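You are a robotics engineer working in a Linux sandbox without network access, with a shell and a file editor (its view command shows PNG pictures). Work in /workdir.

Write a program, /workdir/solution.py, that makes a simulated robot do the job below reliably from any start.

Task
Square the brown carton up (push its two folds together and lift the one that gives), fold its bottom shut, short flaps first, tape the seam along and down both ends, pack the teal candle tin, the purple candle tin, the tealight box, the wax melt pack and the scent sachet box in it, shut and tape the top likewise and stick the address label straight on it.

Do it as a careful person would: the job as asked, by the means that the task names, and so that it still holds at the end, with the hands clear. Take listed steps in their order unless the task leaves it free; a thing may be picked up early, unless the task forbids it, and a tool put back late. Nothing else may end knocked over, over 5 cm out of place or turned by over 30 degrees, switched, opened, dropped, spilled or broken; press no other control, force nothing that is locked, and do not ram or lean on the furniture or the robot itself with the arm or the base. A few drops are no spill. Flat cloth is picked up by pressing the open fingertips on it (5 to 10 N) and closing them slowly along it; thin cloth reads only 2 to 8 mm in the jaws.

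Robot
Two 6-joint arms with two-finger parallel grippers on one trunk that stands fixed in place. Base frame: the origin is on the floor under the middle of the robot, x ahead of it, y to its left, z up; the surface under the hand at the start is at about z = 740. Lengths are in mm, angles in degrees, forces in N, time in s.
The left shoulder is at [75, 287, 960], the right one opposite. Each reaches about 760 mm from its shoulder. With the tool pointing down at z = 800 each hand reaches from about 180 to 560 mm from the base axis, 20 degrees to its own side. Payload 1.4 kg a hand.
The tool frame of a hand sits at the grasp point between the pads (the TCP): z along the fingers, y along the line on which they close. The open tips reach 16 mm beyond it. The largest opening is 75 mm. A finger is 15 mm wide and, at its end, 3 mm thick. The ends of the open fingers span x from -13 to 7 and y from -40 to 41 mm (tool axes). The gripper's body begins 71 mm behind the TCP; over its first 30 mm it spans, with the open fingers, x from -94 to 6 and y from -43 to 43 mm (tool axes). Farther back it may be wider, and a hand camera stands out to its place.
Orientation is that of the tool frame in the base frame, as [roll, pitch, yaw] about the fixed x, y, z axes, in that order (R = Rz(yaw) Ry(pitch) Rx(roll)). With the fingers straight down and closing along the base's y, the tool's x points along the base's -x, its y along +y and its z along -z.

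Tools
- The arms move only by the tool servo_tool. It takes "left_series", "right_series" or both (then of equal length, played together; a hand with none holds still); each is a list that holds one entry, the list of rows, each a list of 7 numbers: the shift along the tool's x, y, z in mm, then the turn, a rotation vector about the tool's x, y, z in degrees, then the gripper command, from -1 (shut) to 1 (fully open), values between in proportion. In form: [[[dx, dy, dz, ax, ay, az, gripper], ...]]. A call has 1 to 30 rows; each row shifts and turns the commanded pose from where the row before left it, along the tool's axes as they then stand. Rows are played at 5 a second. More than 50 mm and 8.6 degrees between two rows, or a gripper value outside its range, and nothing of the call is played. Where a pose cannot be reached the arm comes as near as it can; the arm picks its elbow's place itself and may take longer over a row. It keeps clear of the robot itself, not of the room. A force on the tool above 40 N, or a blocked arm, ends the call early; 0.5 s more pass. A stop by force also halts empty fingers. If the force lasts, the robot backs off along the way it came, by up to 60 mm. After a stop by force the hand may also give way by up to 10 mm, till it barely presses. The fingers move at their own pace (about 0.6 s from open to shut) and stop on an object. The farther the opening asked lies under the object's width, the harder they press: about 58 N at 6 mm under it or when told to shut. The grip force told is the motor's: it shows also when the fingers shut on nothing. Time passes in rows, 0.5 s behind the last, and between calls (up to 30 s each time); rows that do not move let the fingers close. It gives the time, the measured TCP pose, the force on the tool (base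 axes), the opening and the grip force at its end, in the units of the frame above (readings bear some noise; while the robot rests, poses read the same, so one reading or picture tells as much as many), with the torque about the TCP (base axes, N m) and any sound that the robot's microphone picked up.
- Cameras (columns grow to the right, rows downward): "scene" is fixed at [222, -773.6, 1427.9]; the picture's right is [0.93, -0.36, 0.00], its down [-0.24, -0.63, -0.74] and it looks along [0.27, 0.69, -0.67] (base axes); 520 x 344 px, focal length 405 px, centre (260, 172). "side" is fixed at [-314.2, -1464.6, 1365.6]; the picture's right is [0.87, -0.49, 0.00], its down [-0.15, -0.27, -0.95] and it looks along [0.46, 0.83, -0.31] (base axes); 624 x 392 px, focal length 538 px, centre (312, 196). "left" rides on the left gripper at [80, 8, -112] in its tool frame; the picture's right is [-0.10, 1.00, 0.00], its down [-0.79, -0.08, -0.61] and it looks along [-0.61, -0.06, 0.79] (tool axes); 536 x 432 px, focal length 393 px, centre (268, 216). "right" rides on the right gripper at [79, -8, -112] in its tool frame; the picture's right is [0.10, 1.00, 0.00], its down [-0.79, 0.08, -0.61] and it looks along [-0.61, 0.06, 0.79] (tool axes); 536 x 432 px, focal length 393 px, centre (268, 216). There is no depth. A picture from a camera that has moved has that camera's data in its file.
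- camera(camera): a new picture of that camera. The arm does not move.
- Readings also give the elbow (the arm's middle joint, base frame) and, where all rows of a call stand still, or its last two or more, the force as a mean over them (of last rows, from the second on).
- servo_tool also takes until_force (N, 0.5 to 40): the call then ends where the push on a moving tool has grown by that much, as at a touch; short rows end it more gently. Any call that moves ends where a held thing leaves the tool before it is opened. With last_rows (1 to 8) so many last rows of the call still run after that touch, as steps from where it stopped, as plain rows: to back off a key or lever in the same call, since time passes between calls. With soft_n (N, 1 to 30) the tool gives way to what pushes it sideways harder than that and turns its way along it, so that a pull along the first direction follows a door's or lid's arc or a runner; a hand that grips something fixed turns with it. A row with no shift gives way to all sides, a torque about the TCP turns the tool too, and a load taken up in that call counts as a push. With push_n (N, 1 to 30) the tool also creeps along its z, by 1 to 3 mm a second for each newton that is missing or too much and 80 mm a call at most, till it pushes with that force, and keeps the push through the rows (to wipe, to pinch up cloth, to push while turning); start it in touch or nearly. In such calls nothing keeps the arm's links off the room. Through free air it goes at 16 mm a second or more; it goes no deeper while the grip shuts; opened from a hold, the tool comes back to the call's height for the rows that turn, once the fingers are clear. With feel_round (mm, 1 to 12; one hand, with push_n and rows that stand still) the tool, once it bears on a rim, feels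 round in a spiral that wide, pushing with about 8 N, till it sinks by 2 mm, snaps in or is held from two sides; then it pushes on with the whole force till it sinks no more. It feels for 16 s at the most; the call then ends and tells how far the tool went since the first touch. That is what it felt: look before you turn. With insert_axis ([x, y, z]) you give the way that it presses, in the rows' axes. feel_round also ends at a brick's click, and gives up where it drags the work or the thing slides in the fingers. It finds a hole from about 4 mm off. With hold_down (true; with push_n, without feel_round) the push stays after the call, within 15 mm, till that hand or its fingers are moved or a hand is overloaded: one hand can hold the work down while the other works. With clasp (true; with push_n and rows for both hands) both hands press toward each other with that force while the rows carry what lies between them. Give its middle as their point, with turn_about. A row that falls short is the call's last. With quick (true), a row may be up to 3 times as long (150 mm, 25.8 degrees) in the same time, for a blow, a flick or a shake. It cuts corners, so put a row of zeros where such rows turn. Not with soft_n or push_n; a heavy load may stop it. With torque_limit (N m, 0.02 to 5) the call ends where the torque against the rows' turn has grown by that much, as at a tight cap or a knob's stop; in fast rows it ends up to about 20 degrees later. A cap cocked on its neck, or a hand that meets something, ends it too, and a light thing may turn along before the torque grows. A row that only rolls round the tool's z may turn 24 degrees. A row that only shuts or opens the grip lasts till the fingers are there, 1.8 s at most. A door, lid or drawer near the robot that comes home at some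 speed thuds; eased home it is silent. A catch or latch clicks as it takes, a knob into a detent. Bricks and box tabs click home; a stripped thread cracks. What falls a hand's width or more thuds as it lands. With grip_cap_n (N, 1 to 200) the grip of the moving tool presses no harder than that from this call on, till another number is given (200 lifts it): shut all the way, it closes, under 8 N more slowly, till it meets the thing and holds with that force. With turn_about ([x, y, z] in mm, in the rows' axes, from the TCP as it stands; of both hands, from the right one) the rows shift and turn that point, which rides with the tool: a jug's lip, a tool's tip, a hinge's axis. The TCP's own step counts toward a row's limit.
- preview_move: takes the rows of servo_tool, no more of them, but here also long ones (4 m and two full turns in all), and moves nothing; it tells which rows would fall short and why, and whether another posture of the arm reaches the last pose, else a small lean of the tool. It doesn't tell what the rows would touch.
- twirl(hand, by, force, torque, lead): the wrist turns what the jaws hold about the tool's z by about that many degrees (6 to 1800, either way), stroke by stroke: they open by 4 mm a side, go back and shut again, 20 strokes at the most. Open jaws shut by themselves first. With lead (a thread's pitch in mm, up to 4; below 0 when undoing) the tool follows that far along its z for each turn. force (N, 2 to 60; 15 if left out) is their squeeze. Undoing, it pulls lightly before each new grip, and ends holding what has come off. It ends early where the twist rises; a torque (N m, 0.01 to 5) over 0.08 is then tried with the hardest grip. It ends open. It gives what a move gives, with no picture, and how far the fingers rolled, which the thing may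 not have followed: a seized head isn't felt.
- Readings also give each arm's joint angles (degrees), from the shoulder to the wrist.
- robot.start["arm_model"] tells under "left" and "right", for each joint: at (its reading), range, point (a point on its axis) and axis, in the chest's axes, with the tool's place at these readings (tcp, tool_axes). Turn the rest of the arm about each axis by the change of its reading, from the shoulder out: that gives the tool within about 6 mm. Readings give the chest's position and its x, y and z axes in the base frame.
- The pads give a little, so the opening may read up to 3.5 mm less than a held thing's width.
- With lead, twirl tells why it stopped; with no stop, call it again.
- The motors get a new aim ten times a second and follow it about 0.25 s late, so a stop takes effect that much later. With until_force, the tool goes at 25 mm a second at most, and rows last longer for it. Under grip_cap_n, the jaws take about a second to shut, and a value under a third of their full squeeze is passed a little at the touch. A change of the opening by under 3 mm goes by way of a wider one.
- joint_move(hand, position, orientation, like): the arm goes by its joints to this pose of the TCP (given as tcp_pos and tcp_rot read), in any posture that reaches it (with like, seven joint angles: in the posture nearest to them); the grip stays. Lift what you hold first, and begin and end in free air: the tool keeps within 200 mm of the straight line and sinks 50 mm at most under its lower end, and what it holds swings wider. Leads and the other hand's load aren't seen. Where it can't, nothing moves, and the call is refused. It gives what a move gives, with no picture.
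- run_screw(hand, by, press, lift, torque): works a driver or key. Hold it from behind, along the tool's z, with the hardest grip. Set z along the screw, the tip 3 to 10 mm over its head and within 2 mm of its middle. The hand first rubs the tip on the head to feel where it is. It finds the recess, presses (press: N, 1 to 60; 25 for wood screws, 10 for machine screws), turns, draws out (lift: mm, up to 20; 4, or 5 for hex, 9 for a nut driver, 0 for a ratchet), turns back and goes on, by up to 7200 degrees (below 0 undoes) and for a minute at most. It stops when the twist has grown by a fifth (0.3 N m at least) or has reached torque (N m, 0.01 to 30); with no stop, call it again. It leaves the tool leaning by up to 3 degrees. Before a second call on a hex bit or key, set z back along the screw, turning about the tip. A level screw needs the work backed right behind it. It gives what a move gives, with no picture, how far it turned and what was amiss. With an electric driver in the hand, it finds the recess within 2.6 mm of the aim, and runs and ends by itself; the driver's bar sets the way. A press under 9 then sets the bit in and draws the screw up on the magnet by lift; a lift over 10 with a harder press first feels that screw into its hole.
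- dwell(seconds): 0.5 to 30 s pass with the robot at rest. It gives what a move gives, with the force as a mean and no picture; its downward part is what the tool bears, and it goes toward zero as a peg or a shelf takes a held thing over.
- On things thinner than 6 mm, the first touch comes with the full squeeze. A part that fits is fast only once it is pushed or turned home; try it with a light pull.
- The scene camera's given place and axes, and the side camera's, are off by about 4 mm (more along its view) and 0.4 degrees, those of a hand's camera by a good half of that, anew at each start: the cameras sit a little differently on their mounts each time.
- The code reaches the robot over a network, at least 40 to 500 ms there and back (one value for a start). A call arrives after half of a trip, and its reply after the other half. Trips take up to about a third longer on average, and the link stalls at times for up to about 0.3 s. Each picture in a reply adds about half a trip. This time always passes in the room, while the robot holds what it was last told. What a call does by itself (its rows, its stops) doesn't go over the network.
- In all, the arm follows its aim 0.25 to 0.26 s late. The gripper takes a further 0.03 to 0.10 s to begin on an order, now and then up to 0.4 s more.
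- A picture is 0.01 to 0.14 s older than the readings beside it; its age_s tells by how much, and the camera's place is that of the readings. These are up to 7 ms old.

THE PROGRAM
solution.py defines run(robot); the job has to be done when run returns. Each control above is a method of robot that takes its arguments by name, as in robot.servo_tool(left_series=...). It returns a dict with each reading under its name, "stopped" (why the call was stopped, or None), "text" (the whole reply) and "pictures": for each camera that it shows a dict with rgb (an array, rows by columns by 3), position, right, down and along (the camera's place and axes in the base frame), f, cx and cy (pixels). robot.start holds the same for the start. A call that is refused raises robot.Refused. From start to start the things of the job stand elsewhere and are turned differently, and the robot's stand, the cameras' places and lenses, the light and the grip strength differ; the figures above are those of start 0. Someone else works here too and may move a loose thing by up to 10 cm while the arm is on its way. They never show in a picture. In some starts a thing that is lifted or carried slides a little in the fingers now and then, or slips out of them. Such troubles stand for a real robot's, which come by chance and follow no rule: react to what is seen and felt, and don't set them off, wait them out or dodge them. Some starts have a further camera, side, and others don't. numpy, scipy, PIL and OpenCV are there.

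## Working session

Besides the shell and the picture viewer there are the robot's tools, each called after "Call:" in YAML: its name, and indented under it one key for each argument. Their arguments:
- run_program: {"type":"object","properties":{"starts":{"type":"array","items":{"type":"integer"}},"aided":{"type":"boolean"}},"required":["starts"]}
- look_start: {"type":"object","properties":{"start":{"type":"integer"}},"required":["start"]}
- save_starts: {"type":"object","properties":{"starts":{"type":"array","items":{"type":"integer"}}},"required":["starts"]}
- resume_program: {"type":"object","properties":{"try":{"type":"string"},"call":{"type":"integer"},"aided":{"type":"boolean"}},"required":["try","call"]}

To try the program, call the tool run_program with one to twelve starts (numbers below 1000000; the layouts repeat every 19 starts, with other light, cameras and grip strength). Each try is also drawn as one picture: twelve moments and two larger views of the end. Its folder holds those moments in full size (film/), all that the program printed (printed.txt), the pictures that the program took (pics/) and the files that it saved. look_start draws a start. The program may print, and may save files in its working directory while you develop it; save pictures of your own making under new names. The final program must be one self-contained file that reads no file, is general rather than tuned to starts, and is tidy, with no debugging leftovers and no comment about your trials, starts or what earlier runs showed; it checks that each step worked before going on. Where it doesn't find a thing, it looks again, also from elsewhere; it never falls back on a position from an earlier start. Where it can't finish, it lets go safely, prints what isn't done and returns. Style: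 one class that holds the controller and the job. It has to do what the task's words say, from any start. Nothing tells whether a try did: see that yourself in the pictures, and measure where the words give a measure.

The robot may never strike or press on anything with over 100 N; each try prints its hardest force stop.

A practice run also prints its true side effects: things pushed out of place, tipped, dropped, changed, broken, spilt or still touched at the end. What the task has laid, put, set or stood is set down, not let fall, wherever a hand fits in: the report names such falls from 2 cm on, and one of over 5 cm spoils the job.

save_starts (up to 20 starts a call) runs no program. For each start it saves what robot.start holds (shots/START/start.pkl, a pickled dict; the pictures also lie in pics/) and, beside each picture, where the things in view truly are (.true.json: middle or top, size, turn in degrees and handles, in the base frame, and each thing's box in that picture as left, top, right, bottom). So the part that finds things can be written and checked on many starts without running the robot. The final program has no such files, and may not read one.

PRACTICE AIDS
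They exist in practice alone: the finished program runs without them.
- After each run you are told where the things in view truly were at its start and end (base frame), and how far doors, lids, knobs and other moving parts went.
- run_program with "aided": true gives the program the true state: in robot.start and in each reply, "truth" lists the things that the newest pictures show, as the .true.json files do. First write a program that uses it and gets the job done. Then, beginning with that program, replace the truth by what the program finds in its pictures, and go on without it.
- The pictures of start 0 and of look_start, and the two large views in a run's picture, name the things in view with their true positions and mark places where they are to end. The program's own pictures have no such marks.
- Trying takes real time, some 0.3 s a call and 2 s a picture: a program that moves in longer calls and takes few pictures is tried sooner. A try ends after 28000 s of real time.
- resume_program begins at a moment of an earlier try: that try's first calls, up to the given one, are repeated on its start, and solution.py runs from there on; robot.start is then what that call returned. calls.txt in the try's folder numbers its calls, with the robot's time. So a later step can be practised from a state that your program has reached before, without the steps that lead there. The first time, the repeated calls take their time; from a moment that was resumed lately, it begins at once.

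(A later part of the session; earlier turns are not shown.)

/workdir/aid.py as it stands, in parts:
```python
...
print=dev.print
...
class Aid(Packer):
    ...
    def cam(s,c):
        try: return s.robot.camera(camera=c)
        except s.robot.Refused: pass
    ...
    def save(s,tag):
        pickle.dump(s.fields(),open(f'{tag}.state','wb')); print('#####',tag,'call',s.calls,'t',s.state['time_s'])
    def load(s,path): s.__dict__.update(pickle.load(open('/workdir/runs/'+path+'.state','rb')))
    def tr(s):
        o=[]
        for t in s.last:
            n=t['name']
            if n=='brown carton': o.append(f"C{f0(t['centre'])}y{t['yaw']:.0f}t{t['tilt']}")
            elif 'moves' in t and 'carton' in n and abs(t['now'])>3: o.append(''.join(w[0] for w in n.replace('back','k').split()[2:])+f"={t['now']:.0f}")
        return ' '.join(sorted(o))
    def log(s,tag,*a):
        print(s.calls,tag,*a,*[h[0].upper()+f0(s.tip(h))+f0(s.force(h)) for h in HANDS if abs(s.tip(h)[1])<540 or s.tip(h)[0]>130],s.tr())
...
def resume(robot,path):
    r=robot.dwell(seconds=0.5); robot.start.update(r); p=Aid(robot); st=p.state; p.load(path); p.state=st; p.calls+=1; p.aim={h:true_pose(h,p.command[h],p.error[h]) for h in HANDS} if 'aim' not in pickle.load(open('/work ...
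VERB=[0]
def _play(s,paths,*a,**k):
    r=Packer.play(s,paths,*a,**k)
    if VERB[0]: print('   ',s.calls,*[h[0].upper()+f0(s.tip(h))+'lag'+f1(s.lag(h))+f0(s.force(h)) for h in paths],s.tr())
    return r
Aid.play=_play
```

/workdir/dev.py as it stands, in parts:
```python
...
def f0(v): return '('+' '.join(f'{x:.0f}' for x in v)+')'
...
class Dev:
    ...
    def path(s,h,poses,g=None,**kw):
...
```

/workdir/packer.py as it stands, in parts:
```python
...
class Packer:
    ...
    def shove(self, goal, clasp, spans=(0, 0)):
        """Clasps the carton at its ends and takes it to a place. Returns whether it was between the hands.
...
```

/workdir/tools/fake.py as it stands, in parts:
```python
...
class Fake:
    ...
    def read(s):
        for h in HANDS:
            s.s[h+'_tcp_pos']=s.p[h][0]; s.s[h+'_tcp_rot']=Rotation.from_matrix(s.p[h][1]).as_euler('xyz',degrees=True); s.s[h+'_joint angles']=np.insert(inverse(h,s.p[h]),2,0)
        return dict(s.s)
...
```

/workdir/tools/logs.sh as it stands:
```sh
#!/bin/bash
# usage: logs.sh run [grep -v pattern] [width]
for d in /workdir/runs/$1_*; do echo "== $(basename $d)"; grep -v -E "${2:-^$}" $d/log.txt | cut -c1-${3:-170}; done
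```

View /workdir/runs/043_start17/film.png

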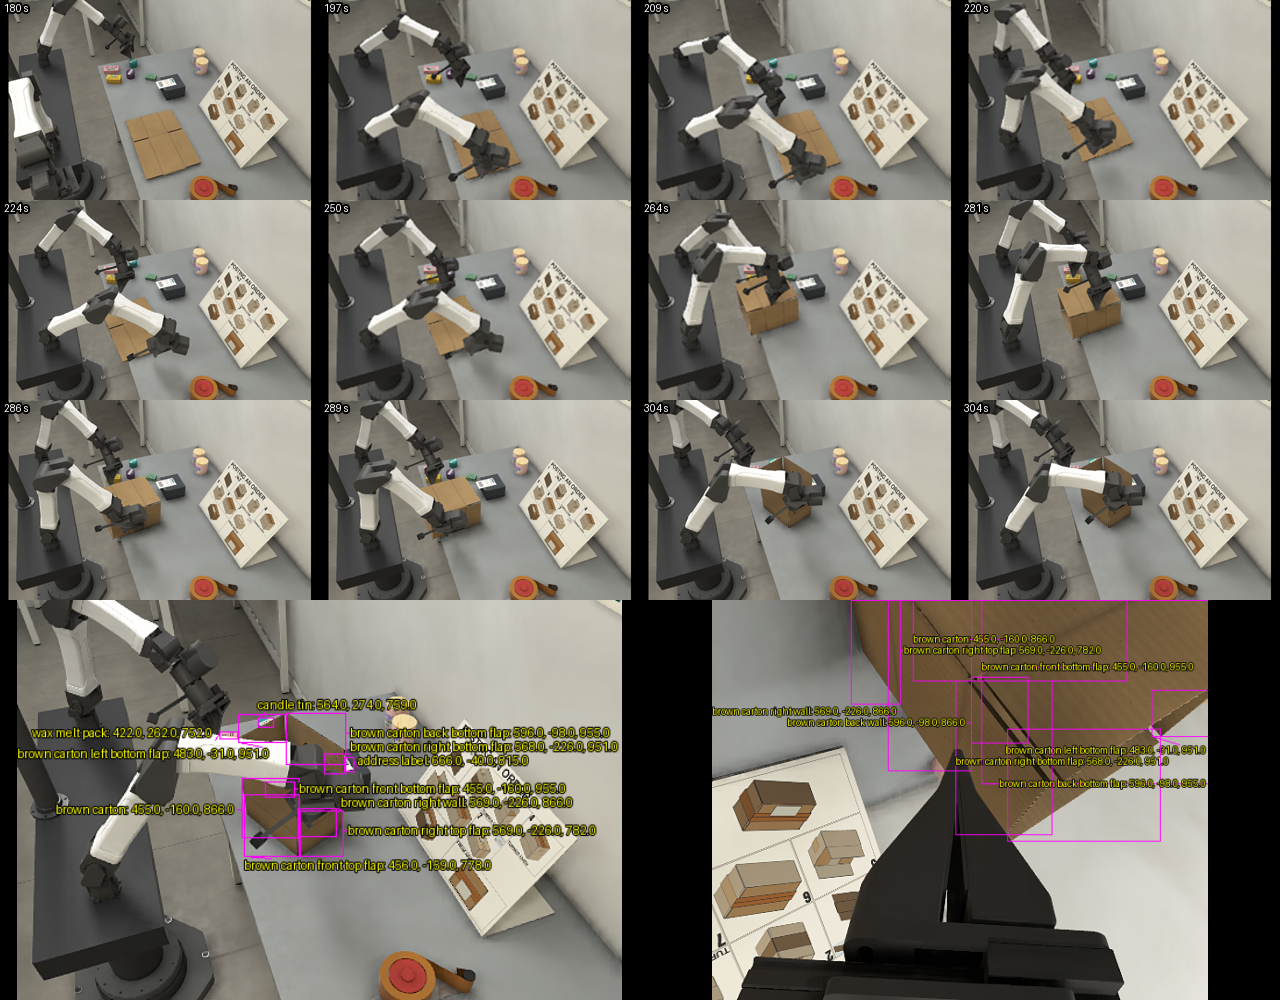

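```bash
cd /workdir; sed -n '78,80p;146,149p' runs/043_start17/calls.txt; python3 - <<'E'
s=open('/workdir/aid.py').read()
s=s.replace('''def _play(s,paths,*a,**k):
''','''def _play(s,paths,*a,**k):
    if VERB[0]==2 and len(paths)==2 and len(paths['left'])>3:
        for goals in zip(*paths.values()):
            r=_play(s,{h:[g] for h,g in zip(paths,goals)},*a,**k)
        return r
''')
s=s.replace("""    def tr(s):
        o=[]
""","""    def tr(s):
        o=[]
        W={t['name'].split()[2]:t for t in s.last if t['name'].endswith(' wall')}
        if W and not any(t['name']=='brown carton' for t in s.last):
            n,t=list(W.items())[0]; o.append(f"{n}{f0(t['centre'])}a{np.degrees(np.arcsin(abs(t['axis'][2]))):.0f}")
""")
open('/workdir/aid.py','w').write(s)
E
cat > solution.py <<'E'
import sys; sys.path.insert(0,'/workdir')
from aid import *
@main
def run(robot):
    p=resume(robot,'043_start17/squared'); VERB[0]=2
    print(p.shove(p.work,(-35,35),(253,153))); p.cam('scene'); p.log('end'); p.save('flip1')
E
```

```text
78 184.8 s servo_tool
79 186.0 s dwell
80 189.5 s servo_tool
146 279.4 s servo_tool
147 280.5 s servo_tool
148 280.8 s camera
149 284.1 s servo_tool
```

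Call:
resume_program:
  try: "043_start17"
  call: 147
  aided: true

```text
start 17: the program ran to its end; ended at 308 s after 22 calls; force stops 0; side effects: none; picture: runs/044_start17/film.png
truly, at the start (base frame, mm): brown carton middle [523.0, -275.0, 742.0], turned -90.0 degrees; candle tin middle [574.0, -93.0, 759.0], turned 18.0 degrees; brown carton inside top [478.0, -275.0, 818.0], turned -90.0 degrees; candle tin middle [519.0, 170.0, 759.0], turned 50.0 degrees; tealight box middle [378.0, 59.0, 758.0], turned 87.0 degrees; wax melt pack middle [459.0, -36.0, 752.0], turned -107.0 degrees; scent sachet box middle [629.0, 112.0, 751.0], turned 145.0 degrees; address label middle [666.0, -40.0, 815.0], turned -90.0 degrees; brown carton left bottom flap middle [438.0, -245.0, 748.0], turned to 0.0 degrees (shut 90.0, open 0.0); brown carton front bottom flap middle [434.0, -275.0, 742.0], turned to 0.0 degrees (shut 90.0, open 0.0); brown carton left wall middle [523.0, -245.0, 748.0], turned to 2.0 degrees (shut 90.0, open 0.0); brown carton back bottom flap middle [434.0, -425.0, 751.0], turned to 0.0 degrees (shut 90.0, open 0.0); brown carton left top flap middle [608.0, -245.0, 748.0], turned to 0.0 degrees (shut 90.0, open 0.0); brown carton right bottom flap middle [438.0, -455.0, 744.0], turned to -0.0 degrees (shut 90.0, open 0.0); brown carton back wall middle [523.0, -425.0, 751.0], turned to 178.0 degrees (shut 90.0, open 0.0); brown carton front top flap middle [612.0, -275.0, 742.0], turned to 0.0 degrees (shut 90.0, open 0.0)
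truly, at the end (base frame, mm): brown carton middle [422.0, -171.0, 866.0], turned -65.0 degrees; candle tin middle [564.0, 274.0, 759.0], turned 19.0 degrees; candle tin middle [519.0, 170.0, 759.0], turned 50.0 degrees; tealight box middle [413.0, 164.0, 758.0], turned 160.0 degrees; wax melt pack middle [422.0, 262.0, 752.0], turned -14.0 degrees; scent sachet box middle [629.0, 112.0, 751.0], turned 145.0 degrees; address label middle [666.0, -40.0, 815.0], turned -90.0 degrees; brown carton left bottom flap middle [450.0, -48.0, 951.0], turned to 0.0 degrees (shut 90.0, open 0.0); brown carton right bottom flap middle [538.0, -242.0, 951.0], turned to 0.4 degrees (shut 90.0, open 0.0); brown carton right wall middle [538.0, -242.0, 866.0], turned to 85.5 degrees (shut 90.0, open 0.0); brown carton front bottom flap middle [422.0, -171.0, 955.0], turned to 0.2 degrees (shut 90.0, open 0.0); brown carton right top flap middle [538.0, -242.0, 782.0], turned to -0.0 degrees (shut 90.0, open 0.0); brown carton back bottom flap middle [566.0, -118.0, 955.0], turned to 0.0 degrees (shut 90.0, open 0.0); brown carton back wall middle [566.0, -118.0, 866.0], turned to 94.5 degrees (shut 90.0, open 0.0); brown carton front top flap middle [423.0, -171.0, 778.0], turned to 1.0 degrees (shut 90.0, open 0.0); brown carton back top flap middle [566.0, -118.0, 778.0], turned to 0.4 degrees (shut 90.0, open 0.0)
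truly, parts that move: brown carton left bottom flap turns from 90 (shut) to 0 (open) degrees: 0 at the start, 0 to 0 on the way, 0 at the end; brown carton front bottom flap turns from 90 (shut) to 0 (open) degrees: 0 at the start, 0 to 0.2 on the way, 0.2 at the end; brown carton left wall turns from 90 (shut) to 0 (open) degrees: 2 at the start, 2 to 135 on the way, 89.3 at the end; brown carton back bottom flap turns from 90 (shut) to 0 (open) degrees: 0 at the start, 0 to 0 on the way, 0 at the end; brown carton left top flap turns from 90 (shut) to 0 (open) degrees: 0 at the start, 0 to 0 on the way, 0 at the end; brown carton right bottom flap turns from 90 (shut) to 0 (open) degrees: -0 at the start, -0 to 0.4 on the way, 0.4 at the end; brown carton back wall turns from 90 (shut) to 0 (open) degrees: 178 at the start, 45 to 178 on the way, 94.5 at the end; brown carton front top flap turns from 90 (shut) to 0 (open) degrees: 0 at the start, 0 to 1 on the way, 1 at the end
```

```bash
cd /workdir; tools/logs.sh 044 '^  File|^      ' 190 | tail -22
```

```text
154 levels (0.0 0.0) L(377 1 847)(-2 1 1) R(398 -291 846)(-2 1 0) kw=91 right(437 -257 819)a0 rw=89
    155 L(373 -19 777)lag(2.5 0.7 -0.7)(-1 0 2) R(397 -271 778)lag(-0.0 -0.7 -1.6)(0 -0 2) kw=91 right(437 -257 819)a0 rw=89
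    156 L(373 -24 777)lag(3.3 -0.2 -0.1)(-3 2 2) R(397 -266 777)lag(-0.3 -0.6 -0.6)(1 -0 0) kw=91 right(437 -257 819)a0 rw=89
    157 L(378 -29 778)lag(-1.4 0.7 -1.1)(-2 2 1) R(395 -261 776)lag(0.9 -0.4 0.4)(1 -1 0) kw=91 right(437 -257 819)a0 rw=89
    158 L(376 -34 776)lag(1.0 0.1 0.2)(-2 2 1) R(396 -256 777)lag(-0.4 -0.8 -0.2)(1 -1 -1) kw=91 right(437 -257 819)a0 rw=89
    159 L(379 -39 777)lag(-1.1 -0.1 -0.2)(-1 1 1) R(396 -252 776)lag(-0.2 0.1 0.3)(2 -1 -2) kw=91 right(437 -258 819)a0 rw=89
    160 L(377 -39 773)lag(0.5 -4.3 4.0)(-3 4 2) R(397 -251 774)lag(-2.0 4.6 2.0)(1 -4 -0) kw=92 right(438 -258 819)a0 rw=88
160 met (1.4 -0.7) L(377 -39 773)(-3 4 2) R(397 -251 774)(1 -4 -0) kw=92 right(438 -258 819)a0 rw=88
    161 L(377 -39 776)lag(2.1 -8.2 10.1)(1 1 -1) R(395 -250 779)lag(-5.1 8.4 3.3)(-1 -2 1) kw=92 right(436 -257 822)a1 rw=88
161 clasped -1.4 L(377 -39 776)(1 1 -1) R(395 -250 779)(-1 -2 1) kw=92 right(436 -257 822)a1 rw=88
    162 L(352 -48 819)lag(3.8 -8.0 9.4)(2 1 -2) R(384 -258 818)lag(-4.7 9.4 5.6)(-0 -2 -2) kw=92 right(433 -261 849)a15 rw=88
    163 L(340 -57 854)lag(3.0 -8.5 10.9)(0 3 -1) R(384 -265 854)lag(-5.3 9.8 5.5)(0 -2 0) kw=92 right(438 -265 872)a29 rw=88
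    164 L(334 -67 881)lag(4.7 -9.3 12.3)(-1 4 -3) R(394 -272 882)lag(-6.1 10.0 5.3)(-1 -2 -1) kw=92 right(449 -267 886)a42 rw=88
    165 L(336 -77 901)lag(4.5 -9.0 11.0)(-1 3 -1) R(410 -277 900)lag(-6.9 10.1 6.4)(-2 -1 -1) kw=92 right(463 -270 889)a55 rw=88
    166 L(341 -85 909)lag(4.9 -9.9 10.9)(-2 5 -1) R(427 -279 908)lag(-6.3 9.2 5.1)(-2 -2 -0) kw=97 right(483 -271 888)a63 rw=83
    167 L(382 -65 902)lag(3.0 -11.3 10.7)(-4 7 0) R(472 -257 913)lag(-11.7 5.4 -6.4)(-0 -6 8) kw=96 right(519 -253 874)a82 rw=84
167 shoved -0.9 L(382 -65 902)(-4 7 0) R(472 -257 913)(-0 -6 8) kw=96 right(519 -253 874)a82 rw=84
    168 L(362 -26 960)lag(-0.6 -1.1 2.9)(-0 -1 -2) R(486 -301 965)lag(0.2 -1.0 -2.1)(-3 3 -1) kw=94 right(538 -242 866)a90 rw=86
168 released L(362 -26 960)(-0 -1 -2) R(486 -301 965)(-3 3 -1) kw=94 right(538 -242 866)a90 rw=86
True
169 end L(362 -26 960)(-0 -1 -2) R(486 -301 965)(-3 3 -1) C(422 -171 866)y-65t90 kw=94 rw=86
##### flip1 call 169 t 307.2
```

```bash
cd /workdir; for r in 019 020 022 023 024 025 026; do echo "=== $r"; (cat runs/${r}_start9/log.txt 2>/dev/null || cat runs/${r}_start9/printed.txt) | grep -E "bf|held|flap" | sed -E 's/L\([^)]*\)\([^)]*\) ?//; s/R\([^)]*\)\([^)]*\) ?//; s/C\([^)]*\)[^ ]* ?//' | cut -c1-110 | tail -14; done
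```

```text
=== 019
      bw=91 fbf=0 kbf=-0 lbf=0 lw=89 rbf=-0 rtf=-0 rw=89
      bw=97 fbf=0 kbf=-0 lbf=0 lw=83 rbf=2 rtf=-0 rw=83
      bw=99 fbf=0 kbf=-0 lbf=0 lw=81 rbf=2 rtf=-0 rw=81
      bw=101 fbf=0 kbf=-0 lbf=0 lw=79 rbf=4 rtf=-0 rw=79
      bw=101 fbf=0 ftf=1 kbf=-0 lbf=0 rbf=4 rtf=-0 rw=79
      bw=101 fbf=0 ftf=1 kbf=-0 lbf=0 rbf=1 rtf=-0 rw=79
      bw=101 fbf=0 kbf=-0 lbf=0 lw=79 rbf=1 rtf=-0 rw=79
      bw=96 fbf=2 ftf=0 kbf=-0 lbf=0 ltf=0 lw=84 rbf=1
      bw=94 fbf=2 ftf=0 kbf=-0 lbf=0 lw=86 rbf=1 rw=86
      bw=93 fbf=2 ftf=0 kbf=-0 lbf=0 lw=87 rbf=1 rw=87
      bw=93 fbf=6 ftf=-0 kbf=-0 lbf=0 lw=87 rbf=1 rw=87
      bw=93 fbf=16 ftf=-3 kbf=-0 lbf=0 lw=87 rbf=1 rw=87
      bw=93 fbf=4 ftf=-1 kbf=-0 lbf=0 lw=87 rbf=1 rw=87
      fbf=4 lbf=0 ltf=0 lw=87 rbf=1 rtf=-0 rw=87
=== 020
      bw=91 fbf=0 kbf=-0 lbf=0 ltf=-0 lw=89 rbf=-0 rw=89
      bw=92 fbf=0 kbf=-0 lbf=4 ltf=-0 lw=88 rbf=6 rw=88
      bw=92 fbf=0 kbf=-0 lbf=13 ltf=-0 lw=88 rbf=16 rw=88
      bw=92 fbf=0 kbf=-0 lbf=27 ltf=-0 lw=88 rbf=31 rw=88
      bw=92 fbf=0 kbf=-0 lbf=49 ltf=-0 lw=88 rbf=49 rw=88
      bw=92 fbf=0 kbf=-0 lbf=70 ltf=-0 lw=88 rbf=64 rw=88
      bw=92 fbf=0 kbf=-0 lbf=89 ltf=-0 lw=88 rbf=80 rw=88
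      bw=92 fbf=0 kbf=-0 lbf=109 ltf=-0 lw=88 rbf=97 rw=88
      bw=92 fbf=0 kbf=-0 lbf=119 ltf=-0 lw=88 rbf=113 rw=88
      bw=92 fbf=0 lbf=132 ltf=-0 lw=88 rbf=124 rtf=-0 rw=88
      bw=92 fbf=0 kbf=-0 lbf=69 ltf=-0 lw=88 rbf=64 rw=88
      bw=92 fbf=0 kbf=-0 lbf=68 ltf=-0 lw=88 rbf=64 rw=88
      fbf=0 kbf=-0 lbf=68 ltf=-0 lw=88 rbf=64 rtf=-0 rw=88
      fbf=0 kbf=-0 lbf=68 ltf=-0 lw=88 rbf=64 rtf=-0 rw=88
=== 022
=== 023
5 slid L (216 -3 913) (0 -0 -2) R (400 -217 910) (1 0 -1) fbf=0 kbf=-0 lbf=68 ltf=-0 lw=87 rbf=64 rtf=-0 rw=87
8 at 0.0 L (387 -32 969) (4 -2 2) R (237 -161 970) (1 -0 1) fbf=0 kbf=-0 ktf=0 kw=93 lbf=68 lw=87 rbf=64 rw=87
9 at 0.0 L (373 -44 968) (3 -2 2) R (250 -149 969) (-1 -1 -2) fbf=0 kbf=-0 ktf=0 kw=93 lbf=68 lw=87 rbf=64 rw=
10 at 15.0 L (369 -48 967) (6 -0 2) R (256 -144 967) (-3 -3 -1) fbf=4 kbf=3 ktf=1 kw=91 lbf=68 lw=89 rbf=64 rw
11 at 30.0 L (368 -52 962) (8 3 4) R (256 -141 960) (-4 -5 1) fbf=6 kbf=5 ktf=1 kw=90 lbf=69 lw=90 rbf=64 rw=9
12 at 45.0 L (367 -55 960) (10 8 10) R (253 -141 951) (-10 -8 8) fbf=6 ftf=2 kbf=6 ktf=0 kw=90 lbf=68 lw=90 rb
13 at 60.0 L (370 -56 955) (12 14 20) R (253 -141 942) (-13 -12 15) fbf=6 ftf=2 kbf=6 ktf=1 kw=90 lbf=68 lw=90
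14 at 75.0 L (371 -57 947) (11 19 26) R (250 -144 929) (-15 -13 20) fbf=7 ftf=2 kbf=6 kw=90 lbf=68 lw=90 rbf=6
15 at 90.0 L (383 -56 945) (2 1 4) R (239 -156 917) (-1 -2 -2) fbf=4 ftf=2 kbf=6 ktf=0 kw=90 lbf=68 lw=90 rbf=
16 at 67.5 L (366 -52 940) (9 17 5) R (249 -151 930) (-13 -15 -6) fbf=6 ftf=1 kbf=7 kw=90 lbf=68 lw=90 rbf=64 
17 at 45.0 L (366 -50 973) (0 6 0) R (253 -152 968) (-3 -4 -3) fbf=2 ftf=1 kbf=6 kw=90 lbf=68 lw=90 rbf=64 rw=
18 done L (366 -50 973) (0 6 0) R (253 -152 968) (-3 -4 -3) fbf=2 ftf=1 kbf=6 kw=90 lbf=68 lw=90 rbf=64 rw=90
=== 024
7 at 90 L (259 -69 917) (1 -1 1) R (335 -158 920) (-2 -1 -0) fbf=-0 kbf=-0 kw=93 lbf=94 ltf=-0 lw=87 rbf=86 rw
8 at 50 L (249 -59 946) (0 1 -2) R (344 -169 949) (-3 -1 -1) fbf=-0 kbf=-0 kw=93 lbf=93 ltf=-0 lw=87 rbf=74 rw
9 at 100 L (253 -62 909) (-1 1 3) R (337 -161 910) (4 0 3) fbf=-0 kbf=-0 kw=93 lbf=106 ltf=-0 lw=87 rbf=98 rw=
10 at 130 L (249 -58 887) (-1 2 4) R (342 -168 889) (1 2 3) fbf=-0 kw=93 lbf=137 ltf=-0 lw=87 rbf=127 rtf=-0 r
11 at 90 L (257 -69 916) (2 -2 1) R (336 -158 920) (-2 -1 -0) fbf=-0 kbf=-0 kw=93 lbf=95 ltf=-0 lw=87 rbf=85 r
12 at 50 L (249 -59 946) (0 1 -2) R (344 -169 950) (-3 -0 -1) fbf=-0 kbf=-0 kw=93 lbf=82 ltf=-0 lw=87 rbf=75 r
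13 at 100 L (252 -60 907) (-3 4 2) R (338 -162 909) (3 0 4) fbf=-0 kbf=-0 kw=93 lbf=111 ltf=-0 lw=87 rbf=100 r
14 at 130 L (249 -58 885) (0 -0 2) R (344 -170 889) (0 0 4) fbf=-0 kw=93 lbf=138 ltf=-0 lw=87 rbf=130 rtf=-0 r
15 at 145 L (245 -52 877) (0 0 1) R (349 -175 879) (-2 0 3) fbf=-0 kw=93 lbf=151 ltf=-0 lw=87 rbf=145 rtf=-0 r
16 at 160 L (242 -49 875) (-0 -1 2) R (351 -176 877) (0 0 2) fbf=-0 kw=93 lbf=155 ltf=-0 lw=87 rbf=151 rtf=-0 
17 at 172 L (240 -47 874) (-1 3 0) R (352 -179 875) (-2 0 -0) fbf=-0 kw=92 lbf=159 ltf=-0 lw=88 rbf=155 rtf=-0
20 at 140 L (240 -47 874) (2 -1 2) R (352 -178 876) (-1 -1 0) fbf=-0 kw=92 lbf=160 ltf=-0 lw=88 rbf=155 rtf=-0
21 at 100 L (252 -63 907) (2 -4 0) R (344 -167 905) (-2 0 0) fbf=-0 kbf=-0 kw=92 lbf=111 ltf=-0 lw=88 rbf=106 
22 at 50 L (242 -51 943) (1 0 -2) R (353 -177 944) (-2 -0 -2) fbf=-0 kbf=-0 kw=92 lbf=93 ltf=-0 lw=88 rbf=89 r
=== 025
15 rest L (249 -59 957) (0 -0 -1) R (344 -168 960) (-2 -0 -1) fbf=-0 kbf=-0 kw=93 lbf=83 ltf=-0 lw=87 rbf=76 r
16 at 100 L (256 -66 912) (-1 -0 2) R (336 -159 912) (2 -0 1) fbf=-0 kbf=-0 kw=92 lbf=101 ltf=-0 lw=88 rbf=95 
17 at 130 L (250 -59 887) (-2 1 1) R (341 -166 889) (-1 1 4) fbf=-0 kbf=-0 kw=92 lbf=136 ltf=-0 lw=88 rbf=125 
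19 held 2 L (250 -59 887) (0 -0 3) R (341 -166 888) (-1 0 3) fbf=-0 kbf=-0 kw=93 lbf=136 ltf=-0 lw=87 rbf=125 
20 at 90 L (258 -70 918) (2 -3 1) R (335 -158 921) (-0 0 1) fbf=-0 kbf=-0 kw=93 lbf=93 ltf=-0 lw=87 rbf=85 rw=
21 at 50 L (250 -59 957) (1 -1 0) R (344 -169 960) (-2 -0 -1) fbf=-0 kbf=-0 kw=93 lbf=83 ltf=-0 lw=87 rbf=76 r
22 rest L (250 -59 957) (1 -1 -1) R (344 -168 960) (-2 -0 -1) fbf=-0 kbf=-0 kw=93 lbf=83 ltf=-0 lw=87 rbf=76 r
23 at 100 L (257 -65 912) (-0 1 2) R (335 -159 913) (2 -0 2) fbf=-0 kbf=-0 kw=92 lbf=100 ltf=-0 lw=88 rbf=93 r
24 at 130 L (250 -59 889) (-0 0 4) R (340 -167 890) (2 2 3) fbf=-0 kbf=-0 kw=92 lbf=135 ltf=-0 lw=87 rbf=124 r
28 held 4 L (250 -59 888) (0 -1 3) R (340 -167 890) (-1 1 2) fbf=-0 kbf=-0 kw=93 lbf=136 ltf=-0 lw=87 rbf=124 
29 at 90 L (257 -69 918) (0 -3 2) R (335 -159 920) (1 -0 2) fbf=-0 kbf=-0 kw=93 lbf=93 ltf=-0 lw=87 rbf=85 rw=
30 at 50 L (249 -59 957) (0 0 -1) R (343 -169 961) (-3 0 -2) fbf=-0 kbf=-0 kw=93 lbf=83 ltf=-0 lw=87 rbf=76 rw
31 rest L (249 -59 957) (0 -0 -1) R (343 -169 961) (-2 -0 -1) fbf=-0 kbf=-0 kw=93 lbf=83 ltf=-0 lw=87 rbf=76 r
32 rest L (249 -59 958) (0 -0 -0) R (343 -168 961) (-1 -0 -0) fbf=-0 kbf=-0 kw=93 lbf=83 ltf=-0 lw=87 rbf=76 r
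=== 026
4 at 40 L (367 -55 961) (8 6 5) R (259 -138 953) (-7 -7 5) fbf=12 ftf=1 kbf=9 kw=90 lbf=82 lw=90 rbf=75 rw=90
11 held L (252 -59 890) (-1 1 3) R (342 -168 881) (-0 2 3) fbf=1 kw=92 lbf=130 ltf=-0 lw=88 rbf=136 rtf=-0 rw=
17 at 40 L (363 -57 962) (7 5 6) R (260 -138 953) (-7 -7 3) fbf=14 ftf=1 kbf=15 kw=91 lbf=82 lw=89 rbf=83 rw=8
24 held L (252 -56 887) (-0 -1 14) R (343 -170 878) (-1 1 2) fbf=2 kbf=0 kw=91 lbf=133 ltf=-0 lw=89 rbf=139 rw
31 at 40 L (361 -58 963) (3 8 3) R (261 -138 953) (-7 -7 4) fbf=13 ftf=1 kbf=18 kw=91 lbf=82 lw=89 rbf=85 rw=8
38 held L (262 -42 894) (-1 -3 27) R (350 -169 877) (-0 3 4) fbf=-3 kbf=19 kw=87 lbf=119 lw=93 rbf=142 rtf=0 r
44 at 40 L (359 -59 962) (7 3 5) R (263 -136 956) (-5 -6 5) fbf=12 ftf=0 kbf=27 kw=91 lbf=82 lw=89 rbf=86 rw=8
46 at 60 L (361 -58 950) (8 10 12) R (259 -138 935) (-7 -9 7) fbf=11 ftf=-1 kbf=28 kw=91 lbf=82 lw=89 rbf=86 r
47 at 75 L (355 -65 935) (6 6 8) R (259 -136 919) (-7 -8 4) fbf=2 ftf=-4 kbf=67 kw=91 lbf=88 lw=89 rbf=89 rw=8
48 at 90 L (349 -71 922) (5 6 9) R (268 -128 909) (-4 -4 4) fbf=1 ftf=-2 kbf=90 kw=92 lbf=90 lw=88 rbf=90 rw=8
50 held L (344 -76 922) (2 3 6) R (270 -128 909) (-4 -4 3) fbf=1 ftf=-2 kbf=90 kw=91 lbf=90 lw=89 rbf=90 rw=89
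51 rest L (372 -46 982) (-4 3 -1) R (258 -148 980) (1 -1 0) fbf=2 kbf=48 ktf=8 kw=90 lbf=86 lw=90 rbf=87 rw=90
```

```bash
cd /workdir; ls runs/032_start9/pics/*.png; cat runs/032_start9/log.txt | cut -c1-150 | head -40; cat tools/mont.py | head -20
```

```text
runs/032_start9/pics/162_right.png
runs/032_start9/pics/168_scene.png
runs/032_start9/pics/175_left.png
runs/032_start9/pics/182_left.png
runs/032_start9/pics/186_left.png
runs/032_start9/pics/194_side.png
runs/032_start9/pics/198_side.png
runs/032_start9/pics/205_side.png
runs/032_start9/pics/209_side.png
runs/032_start9/pics/210_scene.png
0 plan slide 0.97 [ 33.   5. -31.  17.  16.  40.] 0.2s
4 slid L (335 -13 910) (0 -1 -1) R (465 -265 910) (-1 1 -0) C(328 -171 866)y-61t90 G(484 -563 769)t0 fbf=52 ftf=1 kbf=53 kw=93 lbf=97 rbf=92 rtf=-0 rw
[ 395.1 -133.8  740. ] -61.0
8 gun 21.7 L (336 -13 911) (0 0 -1) R (450 -597 845) (0 -0 -6) C(328 -171 866)y-61t90 G(478 -565 856)t3 fbf=52 ftf=1 kbf=53 kw=93 lbf=97 rbf=92 rtf=-0
13 down L (371 -84 921) (-2 2 21) R (450 -598 845) (1 -2 -4) C(327 -173 866)y-61t90 G(478 -565 857)t3 fbf=90 ftf=1 kbf=90 kw=93 lbf=97 rbf=92 rtf=-0 r
16 before L (370 -84 921) (-2 3 22) R (495 -288 1040) (2 -1 -3) C(327 -173 866)y-61t90 G(482 -310 1000)t87 fbf=90 ftf=1 kbf=90 kw=93 lbf=97 lw=87 rbf=
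17 wall L (370 -84 921) (-1 2 22) R (484 -264 1039) (2 -6 -2) C(327 -173 866)y-61t90 G(473 -292 1001)t88 fbf=90 ftf=1 kbf=90 kw=93 lbf=97 lw=87 rbf=92
  sound 18 rip
18 up L (370 -84 921) (-2 2 21) R (485 -263 1095) (2 -6 -6) C(327 -173 866)y-61t90 G(475 -291 1055)t89 fbf=90 ftf=1 kbf=90 kw=93 lbf=97 lw=87 rbf=92 r
  sound 19 rip, rip, rip
19 top L (371 -84 921) (-1 2 22) R (431 -166 1113) (2 0 2) C(327 -173 866)y-61t90 G(423 -195 1077)t89 fbf=90 ftf=1 kbf=90 kw=93 lbf=97 lw=87 rbf=92 rt
20 plan run 0.91 [-47. -32.  37. -60.] 0.4s
  sound 24 rip, rip, rip, rip, rip
  sound 25 rip
25 top L (424 -63 922) (1 -1 16) R (283 103 1035) (0 -4 -6) C(327 -173 866)y-61t90 G(286 56 1025)t91 fbf=90 ftf=1 kbf=90 kw=93 lbf=97 lw=87 rbf=91 rtf
27 corner L (424 -63 922) (-2 0 15) R (276 110 992) (-1 0 -2) C(327 -173 866)y-61t90 G(275 63 991)t91 fbf=90 ftf=1 kbf=90 kw=93 lbf=97 lw=87 rbf=91 rt
28 down -40 [ 1. -2. -1.] L (424 -63 922) (-2 1 16) R (275 110 973) (-1 -0 -5) C(327 -173 866)y-61t90 G(275 63 972)t90 fbf=90 ftf=1 kbf=90 kw=93 lbf=9
29 down -60 [ 2. -2. -0.] L (424 -63 922) (-1 3 16) R (275 110 952) (-0 2 -3) C(327 -173 866)y-61t90 G(274 63 951)t90 fbf=90 ftf=1 kbf=90 kw=93 lbf=97
31 lean 65 L (424 -63 922) (-2 1 16) R (279 103 964) (-1 5 -6) C(327 -173 866)y-61t90 G(278 56 959)t90 fbf=90 ftf=1 kbf=90 kw=93 lbf=97 lw=87 rbf=91 r
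32 lean 60 L (424 -63 922) (-1 1 15) R (283 95 977) (-1 5 -5) C(327 -173 866)y-61t90 G(282 49 969)t90 fbf=90 ftf=1 kbf=90 kw=93 lbf=97 lw=87 rbf=91 rt
33 lean 55 L (424 -63 922) (-1 1 16) R (289 85 988) (-1 3 -6) C(327 -173 866)y-61t90 G(288 40 977)t90 fbf=90 ftf=1 kbf=90 kw=93 lbf=97 lw=87 rbf=91 rt
34 lean 50 L (424 -63 922) (-1 0 15) R (295 75 999) (-1 6 -5) C(327 -173 866)y-61t90 G(293 31 985)t90 fbf=90 ftf=1 kbf=90 kw=93 lbf=97 lw=87 rbf=91 rt
35 lean 45 L (424 -63 922) (-1 0 15) R (301 64 1009) (-1 6 -4) C(327 -173 866)y-61t90 G(299 22 991)t90 fbf=90 ftf=1 kbf=90 kw=93 lbf=97 lw=87 rbf=91 r
  sound 36 snap
36 lean 40 L (424 -63 922) (-1 0 15) R (308 53 1017) (-2 3 -4) C(327 -173 866)y-61t90 G(305 12 995)t90 fbf=90 ftf=1 kbf=90 kw=93 lbf=97 lw=87 rbf=91 r
38 away L (424 -63 922) (-2 1 15) R (292 83 1018) (-1 -3 -5) C(327 -173 866)y-61t90 G(292 40 996)t90 fbf=90 ftf=1 kbf=90 kw=93 lbf=97 lw=87 rbf=91 rtf
39 away L (426 -62 922) (-2 -0 12) R (294 43 1073) (-4 -6 -23) C(333 -175 867)y-59t90 G(289 1 1052)t77 fbf=90 ftf=1 kbf=90 kw=93 lbf=97 lw=87 rbf=91 r
import sys, cv2, numpy as np
def mont(paths, out, cols=3, scale=1.0, labels=None):
    ims=[cv2.imread(p) if isinstance(p,str) else p for p in paths]
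    ims=[cv2.resize(i,None,fx=scale,fy=scale,interpolation=cv2.INTER_CUBIC if scale>1 else cv2.INTER_AREA) for i in ims]
    h=max(i.shape[0] for i in ims); w=max(i.shape[1] for i in ims)
    rows=(len(ims)+cols-1)//cols
    M=np.zeros((rows*h,cols*w,3),np.uint8)
    for k,i in enumerate(ims):
        r,c=divmod(k,cols)
        M[r*h:r*h+i.shape[0],c*w:c*w+i.shape[1]]=i
        lab=labels[k] if labels else (paths[k].split('/')[-1] if isinstance(paths[k],str) else str(k))
        cv2.putText(M,lab,(c*w+3,r*h+14),cv2.FONT_HERSHEY_SIMPLEX,0.45,(0,255,255),1)
    cv2.imwrite(out,M)
if __name__=='__main__':
    mont(sys.argv[4:],sys.argv[1],int(sys.argv[2]),float(sys.argv[3]))
```

```bash
cd /workdir/runs/032_start9/pics; python3 /workdir/tools/mont.py /workdir/view/a.png 3 0.75 175_left.png 182_left.png 186_left.png 194_side.png 205_side.png 210_scene.png
```

```text
(no output)
```

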